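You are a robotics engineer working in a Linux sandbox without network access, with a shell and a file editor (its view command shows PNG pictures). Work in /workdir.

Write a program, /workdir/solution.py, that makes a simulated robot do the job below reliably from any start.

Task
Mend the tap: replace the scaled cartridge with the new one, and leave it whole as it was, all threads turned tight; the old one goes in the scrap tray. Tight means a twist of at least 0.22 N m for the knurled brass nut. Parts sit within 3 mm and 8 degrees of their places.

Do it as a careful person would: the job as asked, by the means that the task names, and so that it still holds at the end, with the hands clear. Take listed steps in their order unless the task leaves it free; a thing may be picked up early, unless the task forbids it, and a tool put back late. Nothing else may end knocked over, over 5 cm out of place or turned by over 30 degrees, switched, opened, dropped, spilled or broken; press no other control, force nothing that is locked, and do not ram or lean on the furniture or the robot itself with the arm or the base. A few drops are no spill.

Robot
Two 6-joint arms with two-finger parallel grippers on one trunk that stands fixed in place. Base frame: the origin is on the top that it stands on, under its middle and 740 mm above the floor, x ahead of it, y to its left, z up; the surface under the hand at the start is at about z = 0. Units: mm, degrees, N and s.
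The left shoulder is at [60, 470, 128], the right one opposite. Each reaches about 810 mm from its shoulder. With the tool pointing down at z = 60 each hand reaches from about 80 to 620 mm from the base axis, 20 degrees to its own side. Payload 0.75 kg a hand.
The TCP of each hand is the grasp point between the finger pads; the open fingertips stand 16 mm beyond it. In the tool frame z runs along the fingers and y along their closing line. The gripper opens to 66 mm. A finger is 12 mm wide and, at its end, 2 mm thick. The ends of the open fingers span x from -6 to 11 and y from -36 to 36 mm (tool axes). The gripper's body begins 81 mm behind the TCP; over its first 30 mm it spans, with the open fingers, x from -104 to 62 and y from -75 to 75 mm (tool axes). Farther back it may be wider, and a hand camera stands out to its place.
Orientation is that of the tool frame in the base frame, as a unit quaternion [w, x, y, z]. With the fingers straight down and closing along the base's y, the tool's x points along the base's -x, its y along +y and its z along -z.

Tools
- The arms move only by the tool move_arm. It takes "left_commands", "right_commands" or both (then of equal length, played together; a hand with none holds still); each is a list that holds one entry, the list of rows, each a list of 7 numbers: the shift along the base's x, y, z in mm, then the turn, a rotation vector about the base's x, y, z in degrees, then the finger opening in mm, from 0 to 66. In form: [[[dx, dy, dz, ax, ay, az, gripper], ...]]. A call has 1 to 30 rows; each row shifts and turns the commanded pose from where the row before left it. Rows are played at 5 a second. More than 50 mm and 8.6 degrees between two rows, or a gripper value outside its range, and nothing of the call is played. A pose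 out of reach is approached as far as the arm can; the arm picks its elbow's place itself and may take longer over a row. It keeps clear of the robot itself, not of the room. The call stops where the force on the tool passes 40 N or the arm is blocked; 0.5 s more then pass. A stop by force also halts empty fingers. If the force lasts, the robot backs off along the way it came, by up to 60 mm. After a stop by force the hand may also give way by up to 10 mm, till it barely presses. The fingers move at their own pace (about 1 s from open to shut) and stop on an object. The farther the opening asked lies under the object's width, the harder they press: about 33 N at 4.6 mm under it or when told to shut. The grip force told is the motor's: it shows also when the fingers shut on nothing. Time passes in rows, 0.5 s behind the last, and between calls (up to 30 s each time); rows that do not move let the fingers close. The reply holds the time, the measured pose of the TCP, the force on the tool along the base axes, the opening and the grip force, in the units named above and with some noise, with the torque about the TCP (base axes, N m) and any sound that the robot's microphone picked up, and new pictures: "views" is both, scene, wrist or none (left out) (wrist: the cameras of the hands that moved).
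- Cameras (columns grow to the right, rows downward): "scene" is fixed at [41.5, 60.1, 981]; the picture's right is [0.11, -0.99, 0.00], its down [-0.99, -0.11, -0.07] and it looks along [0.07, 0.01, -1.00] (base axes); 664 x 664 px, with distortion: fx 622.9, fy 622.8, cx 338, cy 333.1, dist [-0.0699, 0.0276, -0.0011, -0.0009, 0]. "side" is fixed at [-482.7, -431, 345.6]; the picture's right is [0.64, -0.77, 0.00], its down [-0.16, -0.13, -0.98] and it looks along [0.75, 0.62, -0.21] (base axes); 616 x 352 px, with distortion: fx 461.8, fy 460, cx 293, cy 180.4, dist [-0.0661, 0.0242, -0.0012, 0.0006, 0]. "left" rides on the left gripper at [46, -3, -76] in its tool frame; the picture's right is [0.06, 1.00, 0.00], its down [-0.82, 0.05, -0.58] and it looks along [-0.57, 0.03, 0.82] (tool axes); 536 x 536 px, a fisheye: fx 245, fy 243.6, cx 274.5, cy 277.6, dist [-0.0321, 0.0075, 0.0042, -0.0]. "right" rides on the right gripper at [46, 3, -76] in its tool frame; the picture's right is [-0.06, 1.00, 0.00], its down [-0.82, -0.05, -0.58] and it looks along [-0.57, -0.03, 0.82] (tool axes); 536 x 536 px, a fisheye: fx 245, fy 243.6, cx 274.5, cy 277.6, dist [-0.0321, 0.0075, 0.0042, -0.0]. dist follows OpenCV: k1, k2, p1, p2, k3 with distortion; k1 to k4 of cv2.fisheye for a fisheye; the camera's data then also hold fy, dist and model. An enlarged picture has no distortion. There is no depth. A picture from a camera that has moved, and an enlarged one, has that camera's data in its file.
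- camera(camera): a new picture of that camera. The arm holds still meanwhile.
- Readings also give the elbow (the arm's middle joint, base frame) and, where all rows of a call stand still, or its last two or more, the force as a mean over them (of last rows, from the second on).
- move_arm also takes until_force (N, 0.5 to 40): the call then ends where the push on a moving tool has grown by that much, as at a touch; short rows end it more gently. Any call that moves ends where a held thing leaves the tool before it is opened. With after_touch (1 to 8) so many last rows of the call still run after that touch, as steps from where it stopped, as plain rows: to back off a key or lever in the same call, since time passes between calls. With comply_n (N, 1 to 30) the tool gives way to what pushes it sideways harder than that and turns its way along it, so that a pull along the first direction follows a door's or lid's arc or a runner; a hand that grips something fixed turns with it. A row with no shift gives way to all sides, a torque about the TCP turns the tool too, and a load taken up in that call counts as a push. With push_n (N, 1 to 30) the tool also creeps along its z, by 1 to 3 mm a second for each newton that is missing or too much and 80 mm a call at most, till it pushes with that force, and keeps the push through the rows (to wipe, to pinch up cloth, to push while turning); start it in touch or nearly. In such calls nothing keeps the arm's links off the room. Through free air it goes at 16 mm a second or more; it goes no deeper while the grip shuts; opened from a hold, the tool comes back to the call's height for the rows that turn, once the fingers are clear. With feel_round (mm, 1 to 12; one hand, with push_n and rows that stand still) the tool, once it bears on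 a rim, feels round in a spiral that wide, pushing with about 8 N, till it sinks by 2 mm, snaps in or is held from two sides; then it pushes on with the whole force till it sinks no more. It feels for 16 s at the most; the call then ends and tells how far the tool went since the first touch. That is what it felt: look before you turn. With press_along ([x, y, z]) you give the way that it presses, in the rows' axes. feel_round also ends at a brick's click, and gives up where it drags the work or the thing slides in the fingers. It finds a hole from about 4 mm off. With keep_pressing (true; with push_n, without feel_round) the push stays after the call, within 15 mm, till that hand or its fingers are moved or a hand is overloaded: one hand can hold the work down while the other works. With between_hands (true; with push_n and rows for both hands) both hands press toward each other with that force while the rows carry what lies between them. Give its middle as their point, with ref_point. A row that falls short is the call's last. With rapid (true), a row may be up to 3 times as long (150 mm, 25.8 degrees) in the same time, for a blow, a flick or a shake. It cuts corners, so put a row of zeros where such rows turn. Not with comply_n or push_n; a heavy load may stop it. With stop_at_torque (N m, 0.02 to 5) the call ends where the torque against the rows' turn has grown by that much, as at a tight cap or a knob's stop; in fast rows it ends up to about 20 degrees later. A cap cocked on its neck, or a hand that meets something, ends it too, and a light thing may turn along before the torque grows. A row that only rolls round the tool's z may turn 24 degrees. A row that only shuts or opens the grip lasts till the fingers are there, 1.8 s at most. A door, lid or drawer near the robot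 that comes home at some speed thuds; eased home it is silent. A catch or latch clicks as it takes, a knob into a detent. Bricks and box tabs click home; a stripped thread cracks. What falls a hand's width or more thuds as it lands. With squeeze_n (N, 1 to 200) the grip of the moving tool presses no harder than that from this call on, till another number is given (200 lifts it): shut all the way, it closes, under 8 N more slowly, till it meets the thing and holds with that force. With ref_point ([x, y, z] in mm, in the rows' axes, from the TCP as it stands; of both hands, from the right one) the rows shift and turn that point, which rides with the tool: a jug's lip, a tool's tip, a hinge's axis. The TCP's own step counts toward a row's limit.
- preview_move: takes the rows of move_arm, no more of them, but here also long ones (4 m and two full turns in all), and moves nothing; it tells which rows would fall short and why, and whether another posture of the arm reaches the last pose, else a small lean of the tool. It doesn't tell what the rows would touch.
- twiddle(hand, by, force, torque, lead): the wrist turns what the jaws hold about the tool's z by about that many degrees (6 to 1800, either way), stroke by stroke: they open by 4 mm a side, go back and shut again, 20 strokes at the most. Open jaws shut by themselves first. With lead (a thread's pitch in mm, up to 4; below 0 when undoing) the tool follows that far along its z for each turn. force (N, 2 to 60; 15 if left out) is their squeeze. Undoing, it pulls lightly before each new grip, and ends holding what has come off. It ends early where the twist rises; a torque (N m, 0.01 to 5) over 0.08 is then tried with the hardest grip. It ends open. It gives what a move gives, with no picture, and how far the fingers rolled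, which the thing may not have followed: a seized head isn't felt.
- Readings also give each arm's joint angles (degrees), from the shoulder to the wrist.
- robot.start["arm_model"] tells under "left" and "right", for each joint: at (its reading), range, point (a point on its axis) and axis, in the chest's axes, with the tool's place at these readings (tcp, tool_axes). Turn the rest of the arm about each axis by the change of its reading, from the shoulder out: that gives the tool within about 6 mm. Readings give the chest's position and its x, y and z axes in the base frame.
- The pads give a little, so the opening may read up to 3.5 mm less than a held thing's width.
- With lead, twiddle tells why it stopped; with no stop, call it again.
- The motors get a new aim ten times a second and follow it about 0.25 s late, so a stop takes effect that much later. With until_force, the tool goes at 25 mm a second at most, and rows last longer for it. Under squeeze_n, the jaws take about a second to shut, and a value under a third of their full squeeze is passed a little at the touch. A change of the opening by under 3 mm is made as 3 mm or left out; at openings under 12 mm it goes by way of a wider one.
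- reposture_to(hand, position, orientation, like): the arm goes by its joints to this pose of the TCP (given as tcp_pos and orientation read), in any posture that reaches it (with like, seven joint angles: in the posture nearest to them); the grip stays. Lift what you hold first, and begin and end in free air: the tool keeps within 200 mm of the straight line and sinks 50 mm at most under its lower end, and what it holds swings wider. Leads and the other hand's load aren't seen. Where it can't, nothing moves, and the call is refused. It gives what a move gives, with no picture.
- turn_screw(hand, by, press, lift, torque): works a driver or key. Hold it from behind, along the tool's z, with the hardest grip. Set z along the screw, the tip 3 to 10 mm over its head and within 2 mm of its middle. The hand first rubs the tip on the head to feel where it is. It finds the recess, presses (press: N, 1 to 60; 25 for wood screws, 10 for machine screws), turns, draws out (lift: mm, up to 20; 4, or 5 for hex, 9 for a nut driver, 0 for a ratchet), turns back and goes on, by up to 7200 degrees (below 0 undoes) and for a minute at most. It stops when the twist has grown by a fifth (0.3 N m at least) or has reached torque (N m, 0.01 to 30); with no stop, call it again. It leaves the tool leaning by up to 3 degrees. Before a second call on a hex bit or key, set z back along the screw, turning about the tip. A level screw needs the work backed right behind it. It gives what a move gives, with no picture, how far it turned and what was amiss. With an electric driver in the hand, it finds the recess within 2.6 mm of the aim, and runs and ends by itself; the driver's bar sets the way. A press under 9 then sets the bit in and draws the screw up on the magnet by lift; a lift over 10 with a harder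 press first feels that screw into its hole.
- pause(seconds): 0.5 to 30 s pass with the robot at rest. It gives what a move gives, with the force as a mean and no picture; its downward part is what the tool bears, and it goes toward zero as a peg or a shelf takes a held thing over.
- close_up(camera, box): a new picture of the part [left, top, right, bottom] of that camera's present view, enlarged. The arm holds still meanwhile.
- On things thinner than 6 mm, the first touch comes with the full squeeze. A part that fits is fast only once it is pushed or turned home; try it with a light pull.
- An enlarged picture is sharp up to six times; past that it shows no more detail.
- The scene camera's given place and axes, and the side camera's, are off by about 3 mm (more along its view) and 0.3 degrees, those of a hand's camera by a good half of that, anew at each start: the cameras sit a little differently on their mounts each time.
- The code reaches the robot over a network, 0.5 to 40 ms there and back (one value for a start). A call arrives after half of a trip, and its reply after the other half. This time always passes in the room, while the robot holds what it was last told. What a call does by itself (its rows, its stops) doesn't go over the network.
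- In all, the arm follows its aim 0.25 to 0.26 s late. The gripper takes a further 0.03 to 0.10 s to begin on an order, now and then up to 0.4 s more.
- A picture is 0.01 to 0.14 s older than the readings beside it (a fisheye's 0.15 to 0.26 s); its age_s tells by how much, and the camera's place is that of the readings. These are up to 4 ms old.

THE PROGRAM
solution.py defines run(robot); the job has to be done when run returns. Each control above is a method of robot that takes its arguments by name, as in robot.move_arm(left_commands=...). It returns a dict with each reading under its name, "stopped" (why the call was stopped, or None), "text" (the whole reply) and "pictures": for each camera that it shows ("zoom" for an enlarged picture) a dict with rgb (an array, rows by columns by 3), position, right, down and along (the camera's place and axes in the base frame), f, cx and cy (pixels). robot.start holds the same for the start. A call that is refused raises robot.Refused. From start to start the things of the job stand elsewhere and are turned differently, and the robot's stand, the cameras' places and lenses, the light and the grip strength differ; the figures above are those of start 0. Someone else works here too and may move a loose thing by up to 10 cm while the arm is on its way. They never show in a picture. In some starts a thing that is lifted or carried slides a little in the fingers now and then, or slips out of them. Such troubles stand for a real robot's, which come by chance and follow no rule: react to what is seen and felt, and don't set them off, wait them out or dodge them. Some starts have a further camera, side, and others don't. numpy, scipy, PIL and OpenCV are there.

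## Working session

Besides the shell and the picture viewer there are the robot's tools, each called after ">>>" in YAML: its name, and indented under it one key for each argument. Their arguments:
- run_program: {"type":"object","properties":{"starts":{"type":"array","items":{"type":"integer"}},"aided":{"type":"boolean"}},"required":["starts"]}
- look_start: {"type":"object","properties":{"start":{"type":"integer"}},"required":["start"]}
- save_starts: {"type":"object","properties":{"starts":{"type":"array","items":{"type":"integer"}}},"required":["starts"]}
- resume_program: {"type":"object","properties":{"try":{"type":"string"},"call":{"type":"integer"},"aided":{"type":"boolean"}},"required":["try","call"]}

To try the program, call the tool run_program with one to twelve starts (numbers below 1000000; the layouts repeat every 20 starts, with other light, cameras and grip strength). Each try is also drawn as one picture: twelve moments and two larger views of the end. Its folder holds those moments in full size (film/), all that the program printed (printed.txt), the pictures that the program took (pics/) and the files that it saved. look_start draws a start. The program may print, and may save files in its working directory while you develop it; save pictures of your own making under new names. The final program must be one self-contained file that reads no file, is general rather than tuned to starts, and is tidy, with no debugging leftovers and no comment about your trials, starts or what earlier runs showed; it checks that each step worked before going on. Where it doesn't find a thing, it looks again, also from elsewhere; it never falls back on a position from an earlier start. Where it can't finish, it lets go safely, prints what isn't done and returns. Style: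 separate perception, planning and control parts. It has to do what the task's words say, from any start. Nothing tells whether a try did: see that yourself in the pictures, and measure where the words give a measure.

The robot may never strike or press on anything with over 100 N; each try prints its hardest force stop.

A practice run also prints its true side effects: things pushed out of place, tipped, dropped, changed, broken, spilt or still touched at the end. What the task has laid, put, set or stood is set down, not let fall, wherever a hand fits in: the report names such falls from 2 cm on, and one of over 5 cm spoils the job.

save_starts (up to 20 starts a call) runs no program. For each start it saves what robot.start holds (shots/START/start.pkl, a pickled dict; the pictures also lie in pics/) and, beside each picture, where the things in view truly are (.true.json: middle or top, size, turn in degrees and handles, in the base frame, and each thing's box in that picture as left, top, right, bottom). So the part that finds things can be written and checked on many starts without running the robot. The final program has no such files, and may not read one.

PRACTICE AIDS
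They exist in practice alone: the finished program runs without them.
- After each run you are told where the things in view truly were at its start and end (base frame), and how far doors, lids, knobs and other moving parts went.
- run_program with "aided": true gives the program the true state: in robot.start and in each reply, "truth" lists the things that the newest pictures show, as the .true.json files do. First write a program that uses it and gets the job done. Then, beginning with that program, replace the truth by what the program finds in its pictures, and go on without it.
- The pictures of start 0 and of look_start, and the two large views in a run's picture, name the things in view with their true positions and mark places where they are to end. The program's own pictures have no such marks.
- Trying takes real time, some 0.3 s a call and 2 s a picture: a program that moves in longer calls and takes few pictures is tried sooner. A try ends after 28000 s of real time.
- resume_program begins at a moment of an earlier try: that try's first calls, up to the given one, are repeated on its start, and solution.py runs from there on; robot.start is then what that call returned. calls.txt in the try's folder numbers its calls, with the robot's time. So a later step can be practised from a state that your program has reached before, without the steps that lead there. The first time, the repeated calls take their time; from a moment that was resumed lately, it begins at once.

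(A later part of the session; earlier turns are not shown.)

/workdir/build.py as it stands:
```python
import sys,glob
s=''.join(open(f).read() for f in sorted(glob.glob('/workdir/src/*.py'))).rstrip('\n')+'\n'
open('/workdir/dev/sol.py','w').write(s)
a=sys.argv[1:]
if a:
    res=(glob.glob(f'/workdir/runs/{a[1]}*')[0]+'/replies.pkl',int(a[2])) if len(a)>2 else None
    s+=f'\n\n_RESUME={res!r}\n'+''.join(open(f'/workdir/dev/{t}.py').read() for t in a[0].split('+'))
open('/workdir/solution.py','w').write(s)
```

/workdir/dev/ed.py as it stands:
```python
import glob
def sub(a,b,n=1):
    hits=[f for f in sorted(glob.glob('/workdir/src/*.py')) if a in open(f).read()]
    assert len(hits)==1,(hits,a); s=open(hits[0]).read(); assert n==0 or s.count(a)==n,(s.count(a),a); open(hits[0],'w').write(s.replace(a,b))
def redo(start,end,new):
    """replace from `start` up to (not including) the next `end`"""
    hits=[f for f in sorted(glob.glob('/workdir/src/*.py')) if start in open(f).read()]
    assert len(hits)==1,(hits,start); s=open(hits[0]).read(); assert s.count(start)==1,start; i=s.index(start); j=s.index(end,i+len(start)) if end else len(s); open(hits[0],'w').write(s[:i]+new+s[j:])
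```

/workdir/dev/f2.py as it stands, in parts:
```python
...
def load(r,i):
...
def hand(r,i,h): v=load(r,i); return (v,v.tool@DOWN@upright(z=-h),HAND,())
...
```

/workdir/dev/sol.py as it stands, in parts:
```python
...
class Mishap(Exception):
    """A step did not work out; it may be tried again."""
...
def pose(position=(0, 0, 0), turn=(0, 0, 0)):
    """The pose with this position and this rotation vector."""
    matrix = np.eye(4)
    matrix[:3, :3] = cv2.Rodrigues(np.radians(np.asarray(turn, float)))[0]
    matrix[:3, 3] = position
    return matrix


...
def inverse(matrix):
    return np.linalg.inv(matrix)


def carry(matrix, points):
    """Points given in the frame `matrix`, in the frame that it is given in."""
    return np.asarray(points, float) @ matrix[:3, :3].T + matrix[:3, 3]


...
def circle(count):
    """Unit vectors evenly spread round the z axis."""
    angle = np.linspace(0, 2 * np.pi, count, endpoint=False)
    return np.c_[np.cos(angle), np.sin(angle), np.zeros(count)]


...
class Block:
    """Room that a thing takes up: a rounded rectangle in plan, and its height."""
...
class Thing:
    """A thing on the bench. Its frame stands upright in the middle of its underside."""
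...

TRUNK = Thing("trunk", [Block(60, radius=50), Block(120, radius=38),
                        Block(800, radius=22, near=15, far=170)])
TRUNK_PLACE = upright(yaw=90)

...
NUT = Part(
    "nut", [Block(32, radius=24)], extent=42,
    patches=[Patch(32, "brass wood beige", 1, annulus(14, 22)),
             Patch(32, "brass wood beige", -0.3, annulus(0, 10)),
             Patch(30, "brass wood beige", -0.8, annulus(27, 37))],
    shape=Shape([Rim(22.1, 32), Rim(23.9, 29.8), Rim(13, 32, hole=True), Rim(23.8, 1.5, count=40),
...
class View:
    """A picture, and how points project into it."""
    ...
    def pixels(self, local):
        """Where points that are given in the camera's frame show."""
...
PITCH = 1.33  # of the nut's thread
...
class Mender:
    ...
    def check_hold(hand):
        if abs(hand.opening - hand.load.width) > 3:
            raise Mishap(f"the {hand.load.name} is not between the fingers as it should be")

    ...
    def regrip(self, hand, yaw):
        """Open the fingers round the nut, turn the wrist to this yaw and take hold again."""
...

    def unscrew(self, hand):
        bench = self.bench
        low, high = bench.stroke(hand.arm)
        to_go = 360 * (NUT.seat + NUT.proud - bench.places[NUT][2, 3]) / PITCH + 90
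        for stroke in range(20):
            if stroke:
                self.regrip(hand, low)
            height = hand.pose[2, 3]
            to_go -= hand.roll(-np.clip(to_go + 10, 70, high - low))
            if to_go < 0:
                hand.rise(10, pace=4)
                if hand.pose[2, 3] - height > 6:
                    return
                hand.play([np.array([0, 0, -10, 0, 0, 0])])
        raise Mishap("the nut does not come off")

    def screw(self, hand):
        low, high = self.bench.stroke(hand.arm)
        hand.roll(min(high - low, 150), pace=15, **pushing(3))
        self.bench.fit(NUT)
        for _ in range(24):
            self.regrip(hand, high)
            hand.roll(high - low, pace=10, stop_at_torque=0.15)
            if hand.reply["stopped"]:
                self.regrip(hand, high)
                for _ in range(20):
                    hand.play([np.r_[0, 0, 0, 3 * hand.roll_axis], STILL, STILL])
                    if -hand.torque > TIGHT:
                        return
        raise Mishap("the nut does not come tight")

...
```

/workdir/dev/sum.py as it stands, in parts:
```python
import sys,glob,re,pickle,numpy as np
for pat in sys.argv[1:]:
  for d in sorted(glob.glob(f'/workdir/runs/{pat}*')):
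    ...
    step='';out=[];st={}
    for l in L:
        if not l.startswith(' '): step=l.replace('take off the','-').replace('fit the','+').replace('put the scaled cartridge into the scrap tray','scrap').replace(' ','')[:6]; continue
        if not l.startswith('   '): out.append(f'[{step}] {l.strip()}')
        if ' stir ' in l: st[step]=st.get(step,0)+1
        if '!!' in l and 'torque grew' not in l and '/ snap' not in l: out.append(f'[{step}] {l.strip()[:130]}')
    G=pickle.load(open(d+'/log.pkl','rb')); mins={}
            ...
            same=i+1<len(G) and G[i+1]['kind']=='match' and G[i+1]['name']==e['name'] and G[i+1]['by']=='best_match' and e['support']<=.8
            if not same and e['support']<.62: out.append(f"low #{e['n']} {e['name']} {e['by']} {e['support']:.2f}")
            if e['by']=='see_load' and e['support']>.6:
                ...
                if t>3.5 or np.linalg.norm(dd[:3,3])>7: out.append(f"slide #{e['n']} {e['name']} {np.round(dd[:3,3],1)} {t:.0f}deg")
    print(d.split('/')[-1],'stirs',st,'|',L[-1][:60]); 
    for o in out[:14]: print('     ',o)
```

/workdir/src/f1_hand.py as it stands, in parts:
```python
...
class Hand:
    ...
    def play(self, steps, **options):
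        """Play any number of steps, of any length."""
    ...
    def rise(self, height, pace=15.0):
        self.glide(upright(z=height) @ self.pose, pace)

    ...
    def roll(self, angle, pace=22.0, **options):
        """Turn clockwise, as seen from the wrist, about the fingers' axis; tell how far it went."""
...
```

View /workdir/view/a.png

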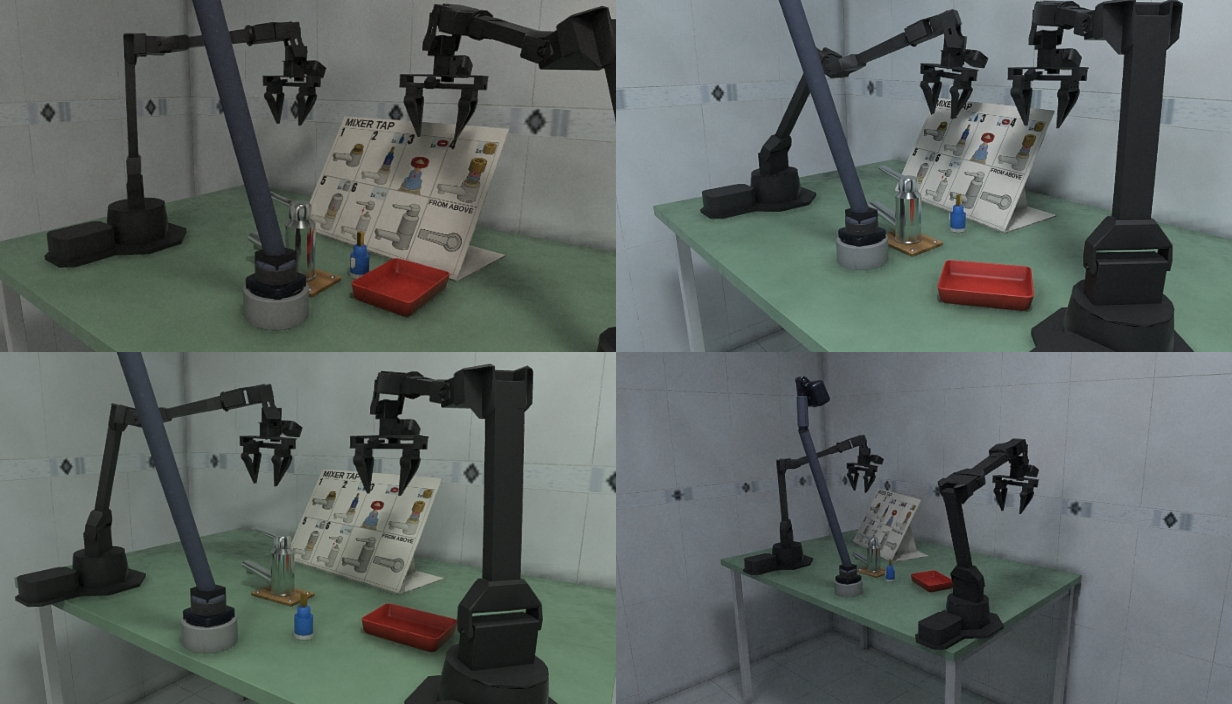

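```bash
cd /workdir/dev; python - <<'E'
import cv2,numpy as np,pickle
from sol import *
out=[]
for s in (0,2,5,7):
    st=pickle.load(open(f'../shots/{s}/start.pkl','rb')); v=View(st['pictures']['side']); im=cv2.resize(v.rgb[...,::-1],None,fx=3,fy=3,interpolation=cv2.INTER_CUBIC); im=(255*(im/255)**.6).astype(np.uint8)
    def P(p): return tuple(np.round(v.pixels(carry(inverse(v.pose),p))*3+1).astype(int).tolist())
    for z in (60,100,150,200,250,300):
        for x in (0,-25,-50,-75): cv2.circle(im,P([x,0,z]),3,(0,255,255) if x else (0,0,255),-1)
    for z,r in((0,50),(60,50),(120,38)):
        for p in circle(30)*r+[0,0,z]: cv2.circle(im,P(p),1,(255,0,255),-1)
    c=P([-20,0,150]); im=cv2.copyMakeBorder(im,500,500,500,500,0); out.append(im[c[1]+500-330:c[1]+500+370,c[0]+500-170:c[0]+500+170])
    print(v.pose[:3,3])
cv2.imwrite('../view/a.png',np.hstack(out))
E
```

```text
[-482.7 -431.   345.6]
[-519.  -590.3  362.8]
[-289.6 -669.9  454.4]
[-391.1 -624.9  553.9]
```

View /workdir/view/a.png

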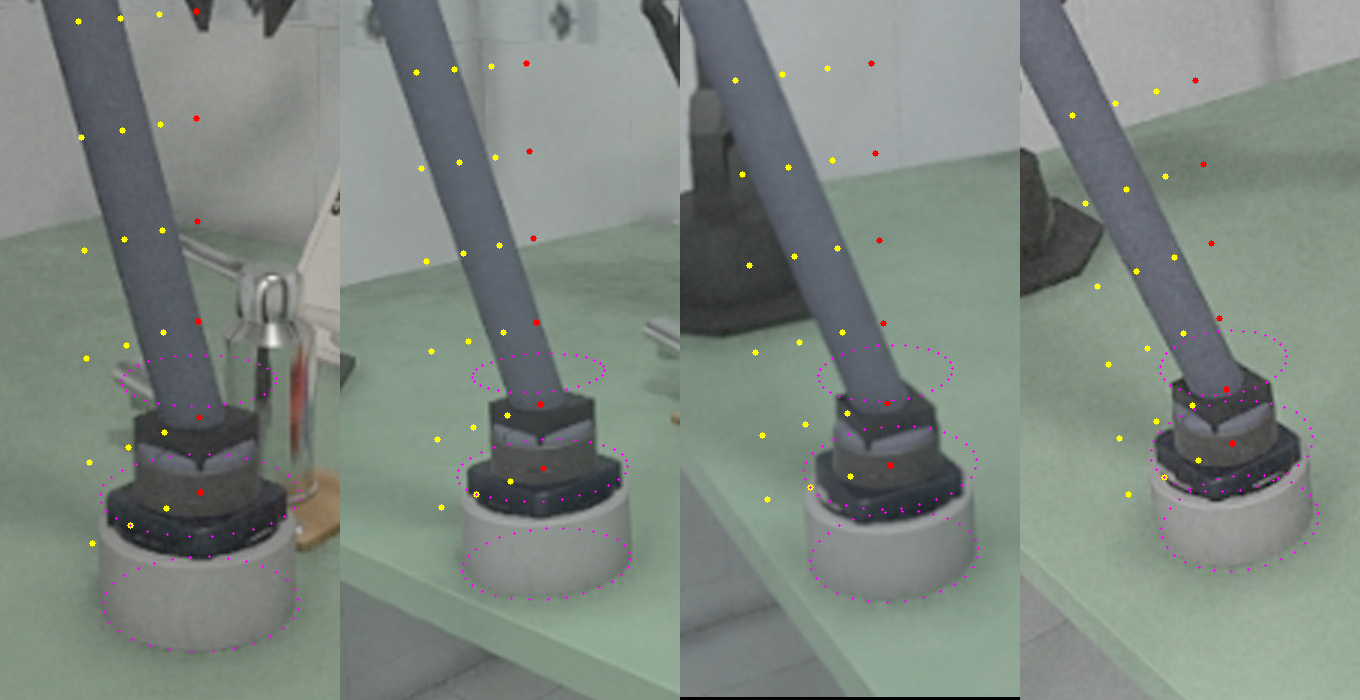

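```bash
cd /workdir/dev; python - <<'E'
from ed import *
redo('''TRUNK = Thing(''','''TRUNK_PLACE''','''TRUNK = Thing("trunk", [Block(60, radius=50), Block(105, radius=35)] + [
    Block(high, radius=17, near=0.38 * (low - 95), far=170)
    for low, high in ((105, 140), (140, 180), (180, 230), (230, 800))])
''')
redo('''    def unscrew(self''','''    def screw(''','''    def turn_nut(self, hand, angle, **options):
        turned = hand.roll(angle, **options)
        self.check_hold(hand)
        return turned

    def unscrew(self, hand):
        low, high = self.bench.stroke(hand.arm)
        loose = self.bench.places[NUT][2, 3] > NUT.seat + NUT.proud - 1.5
        to_go = 0 if loose else 360 * NUT.proud / PITCH + 90
        for stroke in range(20):
            height = hand.pose[2, 3]
            if stroke or not loose:
                to_go -= self.turn_nut(hand, -np.clip(to_go + 10, 70, high - low))
            if to_go <= 0:
                hand.rise(10, pace=4)
                if hand.pose[2, 3] - height > 6:
                    return
                hand.play([np.array([0, 0, -10, 0, 0, 0])])
            self.regrip(hand, low)
        raise Mishap("the nut does not come off")

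''')
sub('''        hand.roll(min(high - low, 150), pace=15''','''        self.turn_nut(hand, min(high - low, 150), pace=15''')
sub('''            hand.roll(high - low, pace=10, stop''','''            self.turn_nut(hand, high - low, pace=10, stop''')
s=open('sum.py').read()
s=s.replace("""    for l in L:
""","""    want=False
    for l in L:
        if want and ' true ' in l: out.append('        -> '+l.strip()[:40]+' ... '+l[l.index(' true '):]); want=False
        if 'left the tool' in l and '!!' in l: want=True; l=re.sub(r'\\(\\w+ hand\\): the held.*measured one','LEFT',l)
        elif 'left the tool' in l: continue
""").replace("'/ snap' not in l","'/ snap' not in l and '/ pop' not in l").replace("e['support']<.62","e['support']<LOW").replace("t>3.5","t>6").replace("for pat in","import os; LOW=float(os.environ.get('LOW',.0))\nfor pat in").replace("        if not l.startswith('   '): out","        if not l.startswith('   ') and f'[{step}] {l.strip()}' not in out: out").replace("'|',L[-1][:60]","'|',[l for l in L if not l.startswith(' ')][-1][:70]")
open('sum.py','w').write(s)
E
cd ..; python build.py dbg
```

```text
(no output)
```

>>> run_program:
  starts: [11,14,15,16,17,18,19,20,21,22,23,24]
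  aided: true

```text
start 11: the program ran to its end; ended at 328 s after 228 calls; force stops 0; side effects: none; picture: runs/035_start11/film.png
truly, at the start (base frame, mm): cartridge middle [5.0, -92.0, 43.0], turned 13.0 degrees; chrome dome cover middle [171.0, 50.0, 87.0], turned -180.0 degrees; chrome tap lever middle [171.0, 82.0, 135.0], turned -180.0 degrees; scrap tray top [276.0, -134.0, 4.0], turned -55.0 degrees; tap leaflet middle [446.0, 267.0, 133.0], turned -82.0 degrees; scrap tray middle [276.0, -134.0, 15.0], turned -55.0 degrees
truly, at the end (base frame, mm): cartridge middle [5.0, -92.0, 43.0], turned 13.0 degrees; red clamp ring middle [163.0, 240.0, 4.0], turned -168.0 degrees; knurled brass nut middle [263.0, 320.0, 16.0], turned -57.0 degrees; chrome dome cover middle [41.0, 143.0, 29.0], turned 160.0 degrees; chrome tap lever middle [270.0, 191.0, 18.0], turned -160.0 degrees; scaled cartridge middle [277.0, -136.0, 47.0], turned 149.0 degrees; scrap tray top [276.0, -134.0, 4.0], turned -55.0 degrees; scrap tray middle [276.0, -134.0, 15.0], turned -55.0 degrees; tap leaflet middle [446.0, 267.0, 133.0], turned -82.0 degrees
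t 0x7f30b616ede0>), Patch(z=14, colours='blue', weight=0.4, region=<function annulus.<locals>.<lambda> at 0x7f30b616ee80>), Patch(z=60, colours='blue', weight=0.2, region=<function annulus.<locals>.<lambda> at 0x7f30b616ef20>), Patch(z=30, colours='blue', weight=-0.7, region=<function annulus.<locals>.<lambda> at 0x7f30b616efc0>)], yaws=(0,), shape=Shape(edges=[Rim(radius=17.65, z=42, cue=0, drop=0.0, hole=False, centre=(0, 0), count=60), Rim(radius=17.65, z=0.3, cue=0, drop=0.0, hole=False, centre=(0, 0), count=40), Wall(radius=17.65, low=8, high=38, cue=2, count=10), Rim(radius=12.1, z=42, cue=0, drop=0.0, hole=False, centre=(0, 0), count=30), Rim(radius=10.7, z=60, cue=0, drop=0.0, hole=False, centre=(0, 0), count=30), Line(start=(-4.57, -4.57, 62), end=(-4.57, -4.57, 82), out=(-4.57, -4.57, 0), cue=0, count=8, drop=0.0), Line(start=(-4.57, 4.57, 62), end=(-4.57, 4.57, 82), out=(-4.57, 4.57, 0), cue=0, count=8, drop=0.0), Line(start=(4.57, -4.57, 62), end=(4.57, -4.57, 82), out=(4.57, -4.57, 0), cue=0, count=8, drop=0.0), Line(start=(4.57, 4.57, 62), end=(4.57, 4.57, 82), out=(4.57, 4.57, 0), cue=0, count=8, drop=0.0), Line(start=(-4.57, -3.199, 60), end=(-4.57, 3.199, 60), out=(-1, 0, 0), cue=0, count=5, drop=0.0), Line(start=(-3.199, -4.57, 60), end=(3.199, -4.57, 60), out=(0, -1, 0), cue=0, count=5, drop=0.0), Line(start=(4.57, -3.199, 60), end=(4.57, 3.199, 60), out=(1, 0, 0), cue=0, count=5, drop=0.0), Line(start=(-3.199, 4.57, 60), end=(3.199, 4.57, 60), out=(0, 1, 0), cue=0, count=5, drop=0.0), Line(start=(-4.57, -3.199, 84.3), end=(-4.57, 3.199, 84.3), out=(-1, 0, 0), cue=0, count=5, drop=0.0), Line(start=(-3.199, -4.57, 84.3), end=(3.199, -4.57, 84.3), out=(0, -1, 0), cue=0, count=5, drop=0.0), Line(start=(4.57, -3.199, 84.3), end=(4.57, 3.199, 84.3), out=(1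, 0, 0), cue=0, count=5, drop=0.0), Line(start=(-3.199, 4.57, 84.3), end=(3.199, 4.57, 84.3), out=(0, 1, 0), cue=0, count=5, drop=0.0), Line(start=(-3.4, -2.38, 86), end=(-3.4, 2.38, 86), out=(-1, 0, 0), cue=0, count=5, drop=0.0), Line(start=(-2.38, -3.4, 86), end=(2.38, -3.4, 86), out=(0, -1, 0), cue=0, count=5, drop=0.0), Line(start=(3.4, -2.38, 86), end=(3.4, 2.38, 86), out=(1, 0, 0), cue=0, count=5, drop=0.0), Line(start=(-2.38, 3.4, 86), end=(2.38, 3.4, 86), out=(0, 1, 0), cue=0, count=5, drop=0.0)], solids=[<function lathe.<locals>.inside at 0x7f30b616e7a0>, <function bar.<locals>.inside at 0x7f30b616e840>]), seat=48, proud=0.0, entry=32, grip=81, width=8, grip_yaws=(0, 90, 180, -90))

start 14: the program ran to its end; ended at 572 s after 352 calls; force stops 0; side effects: none; picture: runs/035_start14/film.png
truly, at the start (base frame, mm): cartridge middle [385.0, -82.0, 43.0], turned -154.0 degrees; chrome dome cover middle [271.0, 0.0, 87.0], turned -180.0 degrees; chrome tap lever middle [271.0, 32.0, 135.0], turned 180.0 degrees; scrap tray top [249.0, -162.0, 4.0], turned 5.0 degrees; scrap tray middle [249.0, -162.0, 15.0], turned 5.0 degrees; tap leaflet middle [528.0, 210.0, 133.0], turned -88.0 degrees
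truly, at the end (base frame, mm): cartridge middle [271.0, -2.0, 91.0], turned 179.0 degrees; chrome dome cover middle [271.0, 0.0, 87.0], turned 179.0 degrees; chrome tap lever middle [271.0, 32.0, 135.0], turned 180.0 degrees; scaled cartridge middle [249.0, -167.0, 47.0], turned 151.0 degrees; scrap tray top [249.0, -162.0, 4.0], turned 5.0 degrees; tap leaflet middle [528.0, 210.0, 133.0], turned -88.0 degrees; scrap tray middle [249.0, -162.0, 15.0], turned 5.0 degrees
The tap is mended.

start 15: the program ran to its end; ended at 635 s after 378 calls; force stops 0; side effects: none; picture: runs/035_start15/film.png
truly, at the start (base frame, mm): cartridge middle [106.0, -45.0, 43.0], turned 159.0 degrees; chrome dome cover middle [221.0, 50.0, 87.0], turned -180.0 degrees; chrome tap lever middle [221.0, 82.0, 135.0], turned -180.0 degrees; scrap tray top [276.0, -107.0, 4.0], turned -93.0 degrees; tap leaflet middle [463.0, 79.0, 133.0], turned -89.0 degrees; scrap tray middle [276.0, -107.0, 15.0], turned -93.0 degrees
truly, at the end (base frame, mm): cartridge middle [221.0, 49.0, 91.0], turned -179.0 degrees; chrome dome cover middle [221.0, 50.0, 87.0], turned 174.0 degrees; chrome tap lever middle [221.0, 82.0, 135.0], turned 179.0 degrees; scaled cartridge middle [273.0, -111.0, 47.0], turned 151.0 degrees; scrap tray top [276.0, -107.0, 4.0], turned -93.0 degrees
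  the ring has shifted in the fingers
The tap is mended.

start 16: the program ran to its end; ended at 647 s after 400 calls; force stops 0; side effects: none; picture: runs/035_start16/film.png
truly, at the start (base frame, mm): cartridge middle [332.0, -26.0, 43.0], turned -69.0 degrees; chrome dome cover middle [271.0, 50.0, 87.0], turned -180.0 degrees; chrome tap lever middle [271.0, 82.0, 135.0], turned -180.0 degrees; scrap tray top [190.0, -223.0, 4.0], turned -89.0 degrees; scrap tray middle [190.0, -223.0, 15.0], turned -89.0 degrees; tap leaflet middle [655.0, 32.0, 133.0], turned -86.0 degrees
truly, at the end (base frame, mm): cartridge middle [271.0, 49.0, 91.0], turned -178.0 degrees; chrome dome cover middle [271.0, 50.0, 87.0], turned -171.0 degrees; chrome tap lever middle [272.0, 82.0, 135.0], turned 179.0 degrees; scaled cartridge middle [189.0, -226.0, 47.0], turned 151.0 degrees; scrap tray top [190.0, -223.0, 4.0], turned -89.0 degrees; scrap tray middle [190.0, -223.0, 15.0], turned -89.0 degrees
The tap is mended.

start 17: the program ran to its end; ended at 603 s after 369 calls; force stops 0; side effects: none; picture: runs/035_start17/film.png
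truly, at the start (base frame, mm): cartridge middle [45.0, 216.0, 43.0], turned 125.0 degrees; chrome dome cover middle [121.0, 100.0, 87.0], turned -180.0 degrees; chrome tap lever middle [121.0, 132.0, 135.0], turned 180.0 degrees; scrap tray top [46.0, -159.0, 4.0], turned -62.0 degrees; tap leaflet middle [501.0, 192.0, 133.0], turned -85.0 degrees
truly, at the end (base frame, mm): cartridge middle [121.0, 99.0, 91.0], turned -180.0 degrees; chrome dome cover middle [121.0, 100.0, 87.0], turned -179.0 degrees; chrome tap lever middle [120.0, 132.0, 135.0], turned -178.0 degrees; scaled cartridge middle [47.0, -160.0, 47.0], turned 179.0 degrees; scrap tray top [46.0, -159.0, 4.0], turned -62.0 degrees; tap leaflet middle [501.0, 192.0, 133.0], turned -85.0 degrees
The tap is mended.

start 18: the program ran to its end; ended at 577 s after 364 calls; force stops 0; side effects: none; picture: runs/035_start18/film.png
truly, at the start (base frame, mm): cartridge middle [284.0, 207.0, 43.0], turned 99.0 degrees; chrome dome cover middle [221.0, 50.0, 87.0], turned -180.0 degrees; chrome tap lever middle [221.0, 82.0, 135.0], turned -180.0 degrees; scrap tray top [187.0, -234.0, 4.0], turned -67.0 degrees; tap leaflet middle [575.0, 178.0, 133.0], turned -78.0 degrees; scrap tray middle [187.0, -234.0, 15.0], turned -67.0 degrees
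truly, at the end (base frame, mm): cartridge middle [221.0, 49.0, 91.0], turned -180.0 degrees; chrome dome cover middle [221.0, 50.0, 87.0], turned 176.0 degrees; chrome tap lever middle [220.0, 82.0, 135.0], turned -178.0 degrees; scaled cartridge middle [189.0, -238.0, 47.0], turned 150.0 degrees; scrap tray top [187.0, -234.0, 4.0], turned -67.0 degrees; scrap tray middle [187.0, -234.0, 15.0], turned -67.0 degrees
The tap is mended.

start 19: the program ran to its end; ended at 645 s after 390 calls; force stops 0; side effects: none; picture: runs/035_start19/film.png
truly, at the start (base frame, mm): cartridge middle [330.0, 35.0, 43.0], turned 45.0 degrees; chrome dome cover middle [221.0, 100.0, 87.0], turned -180.0 degrees; chrome tap lever middle [221.0, 132.0, 135.0], turned 180.0 degrees; scrap tray top [274.0, -94.0, 4.0], turned 179.0 degrees; tap leaflet middle [528.0, 119.0, 133.0], turned -108.0 degrees; scrap tray middle [274.0, -94.0, 15.0], turned 179.0 degrees
truly, at the end (base frame, mm): cartridge middle [221.0, 98.0, 91.0], turned 179.0 degrees; chrome dome cover middle [221.0, 100.0, 87.0], turned 179.0 degrees; chrome tap lever middle [221.0, 132.0, 135.0], turned 179.0 degrees; scaled cartridge middle [275.0, -97.0, 47.0], turned 150.0 degrees; scrap tray top [274.0, -94.0, 4.0], turned 179.0 degrees
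The tap is mended.

start 20: the program ran to its end; ended at 589 s after 355 calls; force stops 0; side effects: none; picture: runs/035_start20/film.png
truly, at the start (base frame, mm): cartridge middle [201.0, -24.0, 43.0], turned 81.0 degrees; chrome dome cover middle [121.0, 50.0, 87.0], turned -180.0 degrees; chrome tap lever middle [121.0, 82.0, 135.0], turned -180.0 degrees; scrap tray top [183.0, -117.0, 4.0], turned -2.0 degrees; tap leaflet middle [416.0, 16.0, 133.0], turned -100.0 degrees; scrap tray middle [183.0, -117.0, 15.0], turned -2.0 degrees
truly, at the end (base frame, mm): cartridge middle [121.0, 49.0, 91.0], turned -180.0 degrees; chrome dome cover middle [121.0, 50.0, 87.0], turned -175.0 degrees; chrome tap lever middle [121.0, 82.0, 135.0], turned 179.0 degrees; scaled cartridge middle [186.0, -121.0, 47.0], turned 159.0 degrees; scrap tray top [183.0, -117.0, 4.0], turned -2.0 degrees
The tap is mended.

start 21: the program ran to its end; ended at 642 s after 389 calls; force stops 0; side effects: none; picture: runs/035_start21/film.png
truly, at the start (base frame, mm): cartridge middle [251.0, -23.0, 43.0], turned 18.0 degrees; chrome dome cover middle [121.0, 0.0, 87.0], turned -180.0 degrees; chrome tap lever middle [121.0, 32.0, 135.0], turned -180.0 degrees; scrap tray top [68.0, -247.0, 4.0], turned -55.0 degrees; tap leaflet middle [428.0, 90.0, 133.0], turned -96.0 degrees; scrap tray middle [68.0, -247.0, 15.0], turned -55.0 degrees
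truly, at the end (base frame, mm): cartridge middle [121.0, -1.0, 91.0], turned -180.0 degrees; chrome dome cover middle [121.0, 0.0, 87.0], turned -178.0 degrees; chrome tap lever middle [121.0, 32.0, 135.0], turned 180.0 degrees; scaled cartridge middle [69.0, -253.0, 47.0], turned 180.0 degrees; scrap tray top [68.0, -247.0, 4.0], turned -55.0 degrees; scrap tray middle [68.0, -247.0, 15.0], turned -55.0 degrees
  the ring has shifted in the fingers
The tap is mended.

start 22: the program ran to its end; ended at 642 s after 418 calls; force stops 0; side effects: none; picture: runs/035_start22/film.png
truly, at the start (base frame, mm): cartridge middle [120.0, -122.0, 43.0], turned -86.0 degrees; chrome dome cover middle [271.0, 50.0, 87.0], turned -180.0 degrees; chrome tap lever middle [271.0, 82.0, 135.0], turned -180.0 degrees; scrap tray top [248.0, -272.0, 4.0], turned -91.0 degrees; tap leaflet middle [577.0, 22.0, 133.0], turned -102.0 degrees; scrap tray middle [248.0, -272.0, 15.0], turned -91.0 degrees
truly, at the end (base frame, mm): cartridge middle [271.0, 49.0, 91.0], turned -180.0 degrees; chrome dome cover middle [271.0, 50.0, 87.0], turned 178.0 degrees; chrome tap lever middle [271.0, 82.0, 135.0], turned 180.0 degrees; scaled cartridge middle [248.0, -275.0, 47.0], turned 140.0 degrees; scrap tray top [248.0, -272.0, 4.0], turned -91.0 degrees; scrap tray middle [248.0, -272.0, 15.0], turned -91.0 degrees
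  the left arm stopped: stopped in row 7 (left hand): the held thing left the tool; the commanded pose is now the measured one
The tap is mended.

start 23: the program ran to its end; ended at 586 s after 366 calls; force stops 0; side effects: none; picture: runs/035_start23/film.png
truly, at the start (base frame, mm): cartridge middle [189.0, -22.0, 43.0], turned 65.0 degrees; chrome dome cover middle [221.0, 100.0, 87.0], turned -180.0 degrees; chrome tap lever middle [221.0, 132.0, 135.0], turned -180.0 degrees; scrap tray top [258.0, -172.0, 4.0], turned -111.0 degrees; scrap tray middle [258.0, -172.0, 15.0], turned -111.0 degrees; tap leaflet middle [522.0, 313.0, 133.0], turned -108.0 degrees
truly, at the end (base frame, mm): cartridge middle [221.0, 99.0, 91.0], turned 180.0 degrees; chrome dome cover middle [221.0, 100.0, 87.0], turned 178.0 degrees; chrome tap lever middle [220.0, 132.0, 135.0], turned -179.0 degrees; scaled cartridge middle [257.0, -177.0, 47.0], turned 149.0 degrees; scrap tray top [258.0, -172.0, 4.0], turned -111.0 degrees; tap leaflet middle [522.0, 313.0, 133.0], turned -108.0 degrees; scrap tray middle [258.0, -172.0, 15.0], turned -111.0 degrees
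The tap is mended.

start 24: the program ran to its end; ended at 613 s after 379 calls; force stops 0; side effects: none; picture: runs/035_start24/film.png
truly, at the start (base frame, mm): cartridge middle [280.0, -47.0, 43.0], turned -145.0 degrees; chrome dome cover middle [221.0, 50.0, 87.0], turned -180.0 degrees; chrome tap lever middle [221.0, 82.0, 135.0], turned 180.0 degrees; scrap tray top [211.0, -273.0, 4.0], turned -92.0 degrees; tap leaflet middle [439.0, 258.0, 133.0], turned -83.0 degrees; scrap tray middle [211.0, -273.0, 15.0], turned -92.0 degrees
truly, at the end (base frame, mm): cartridge middle [221.0, 48.0, 91.0], turned 179.0 degrees; chrome dome cover middle [221.0, 50.0, 87.0], turned 172.0 degrees; chrome tap lever middle [221.0, 82.0, 135.0], turned 179.0 degrees; scaled cartridge middle [211.0, -276.0, 47.0], turned 141.0 degrees; scrap tray top [211.0, -273.0, 4.0], turned -92.0 degrees; tap leaflet middle [439.0, 258.0, 133.0], turned -83.0 degrees; scrap tray middle [211.0, -273.0, 15.0], turned -92.0 degrees
  the right arm stopped: stopped in row 7 (right hand): the held thing left the tool; the commanded pose is now the measured one
The tap is mended.
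```

```bash
cd /workdir; python dev/sum.py 035
```

```text
035_start11 stirs {} | KeyError: Part(name='new cartridge', blocks=[Block(top=60, radius=18, 
      [+newca] the new cartridge is not between the fingers as it should be
      [+newca] there is no way to that place
      [Traceb] File "solution.py", line 1811, in run
      [Traceb] File "solution.py", line 1717, in run
      [Traceb] File "solution.py", line 1430, in attempt
      [Traceb] File "solution.py", line 1697, in put_on
      [Traceb] File "solution.py", line 1550, in fetch
035_start14 stirs {} | The tap is mended.
035_start15 stirs {'+domec': 3} | The tap is mended.
      [+ring] the ring has shifted in the fingers
035_start16 stirs {'+domec': 1, '+lever': 1} | The tap is mended.
035_start17 stirs {'+lever': 1} | The tap is mended.
035_start18 stirs {'+newca': 1} | The tap is mended.
035_start19 stirs {'+newca': 1, '+nut': 2, '+domec': 2, '+lever': 2} | The tap is mended.
035_start20 stirs {} | The tap is mended.
035_start21 stirs {'+ring': 1} | The tap is mended.
      [+ring] the ring has shifted in the fingers
035_start22 stirs {'+domec': 1} | The tap is mended.
      [scrap] c141 t217.7 !! stopped in row 7 LEFT / None {}
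              -> #39 t222 match scaled cartridge s0.69 [2 ...  true [271.0, 49.0] z48.0 y179.0 t0
035_start23 stirs {} | The tap is mended.
035_start24 stirs {'+nut': 1} | The tap is mended.
      [+newca] c189 t293.0 !! stopped in row 7 LEFT / None {}
              -> #66 t298 search new cartridge (fisheye,1 ...  true [187.0, -53.0] z0.0 y-134.0 t0
```

```bash
cd /workdir; ls; wc -l src/*.py; ls runs | tail -30
```

```text
build.py
dev
mont.py
pics
runs
shots
solution.py
src
start0
view
  120 src/a_head.py
  185 src/c1_shapes.py
  127 src/c2_things.py
  215 src/d1_view.py
   28 src/d2_lug.py
   97 src/e1_arm.py
  214 src/e2_bench.py
  188 src/f1_hand.py
   38 src/f2_crew.py
  186 src/g1_scout.py
  326 src/g2_job.py
 1724 total
031_start0
031_start1
031_start2
031_start3
031_start5
031_start6
032_start1
032_start3
032_start5
033_start1
034_start10
034_start11
034_start12
034_start13
034_start6
034_start7
034_start8
034_start9
035_start11
035_start14
035_start15
035_start16
035_start17
035_start18
035_start19
035_start20
035_start21
035_start22
035_start23
035_start24
```

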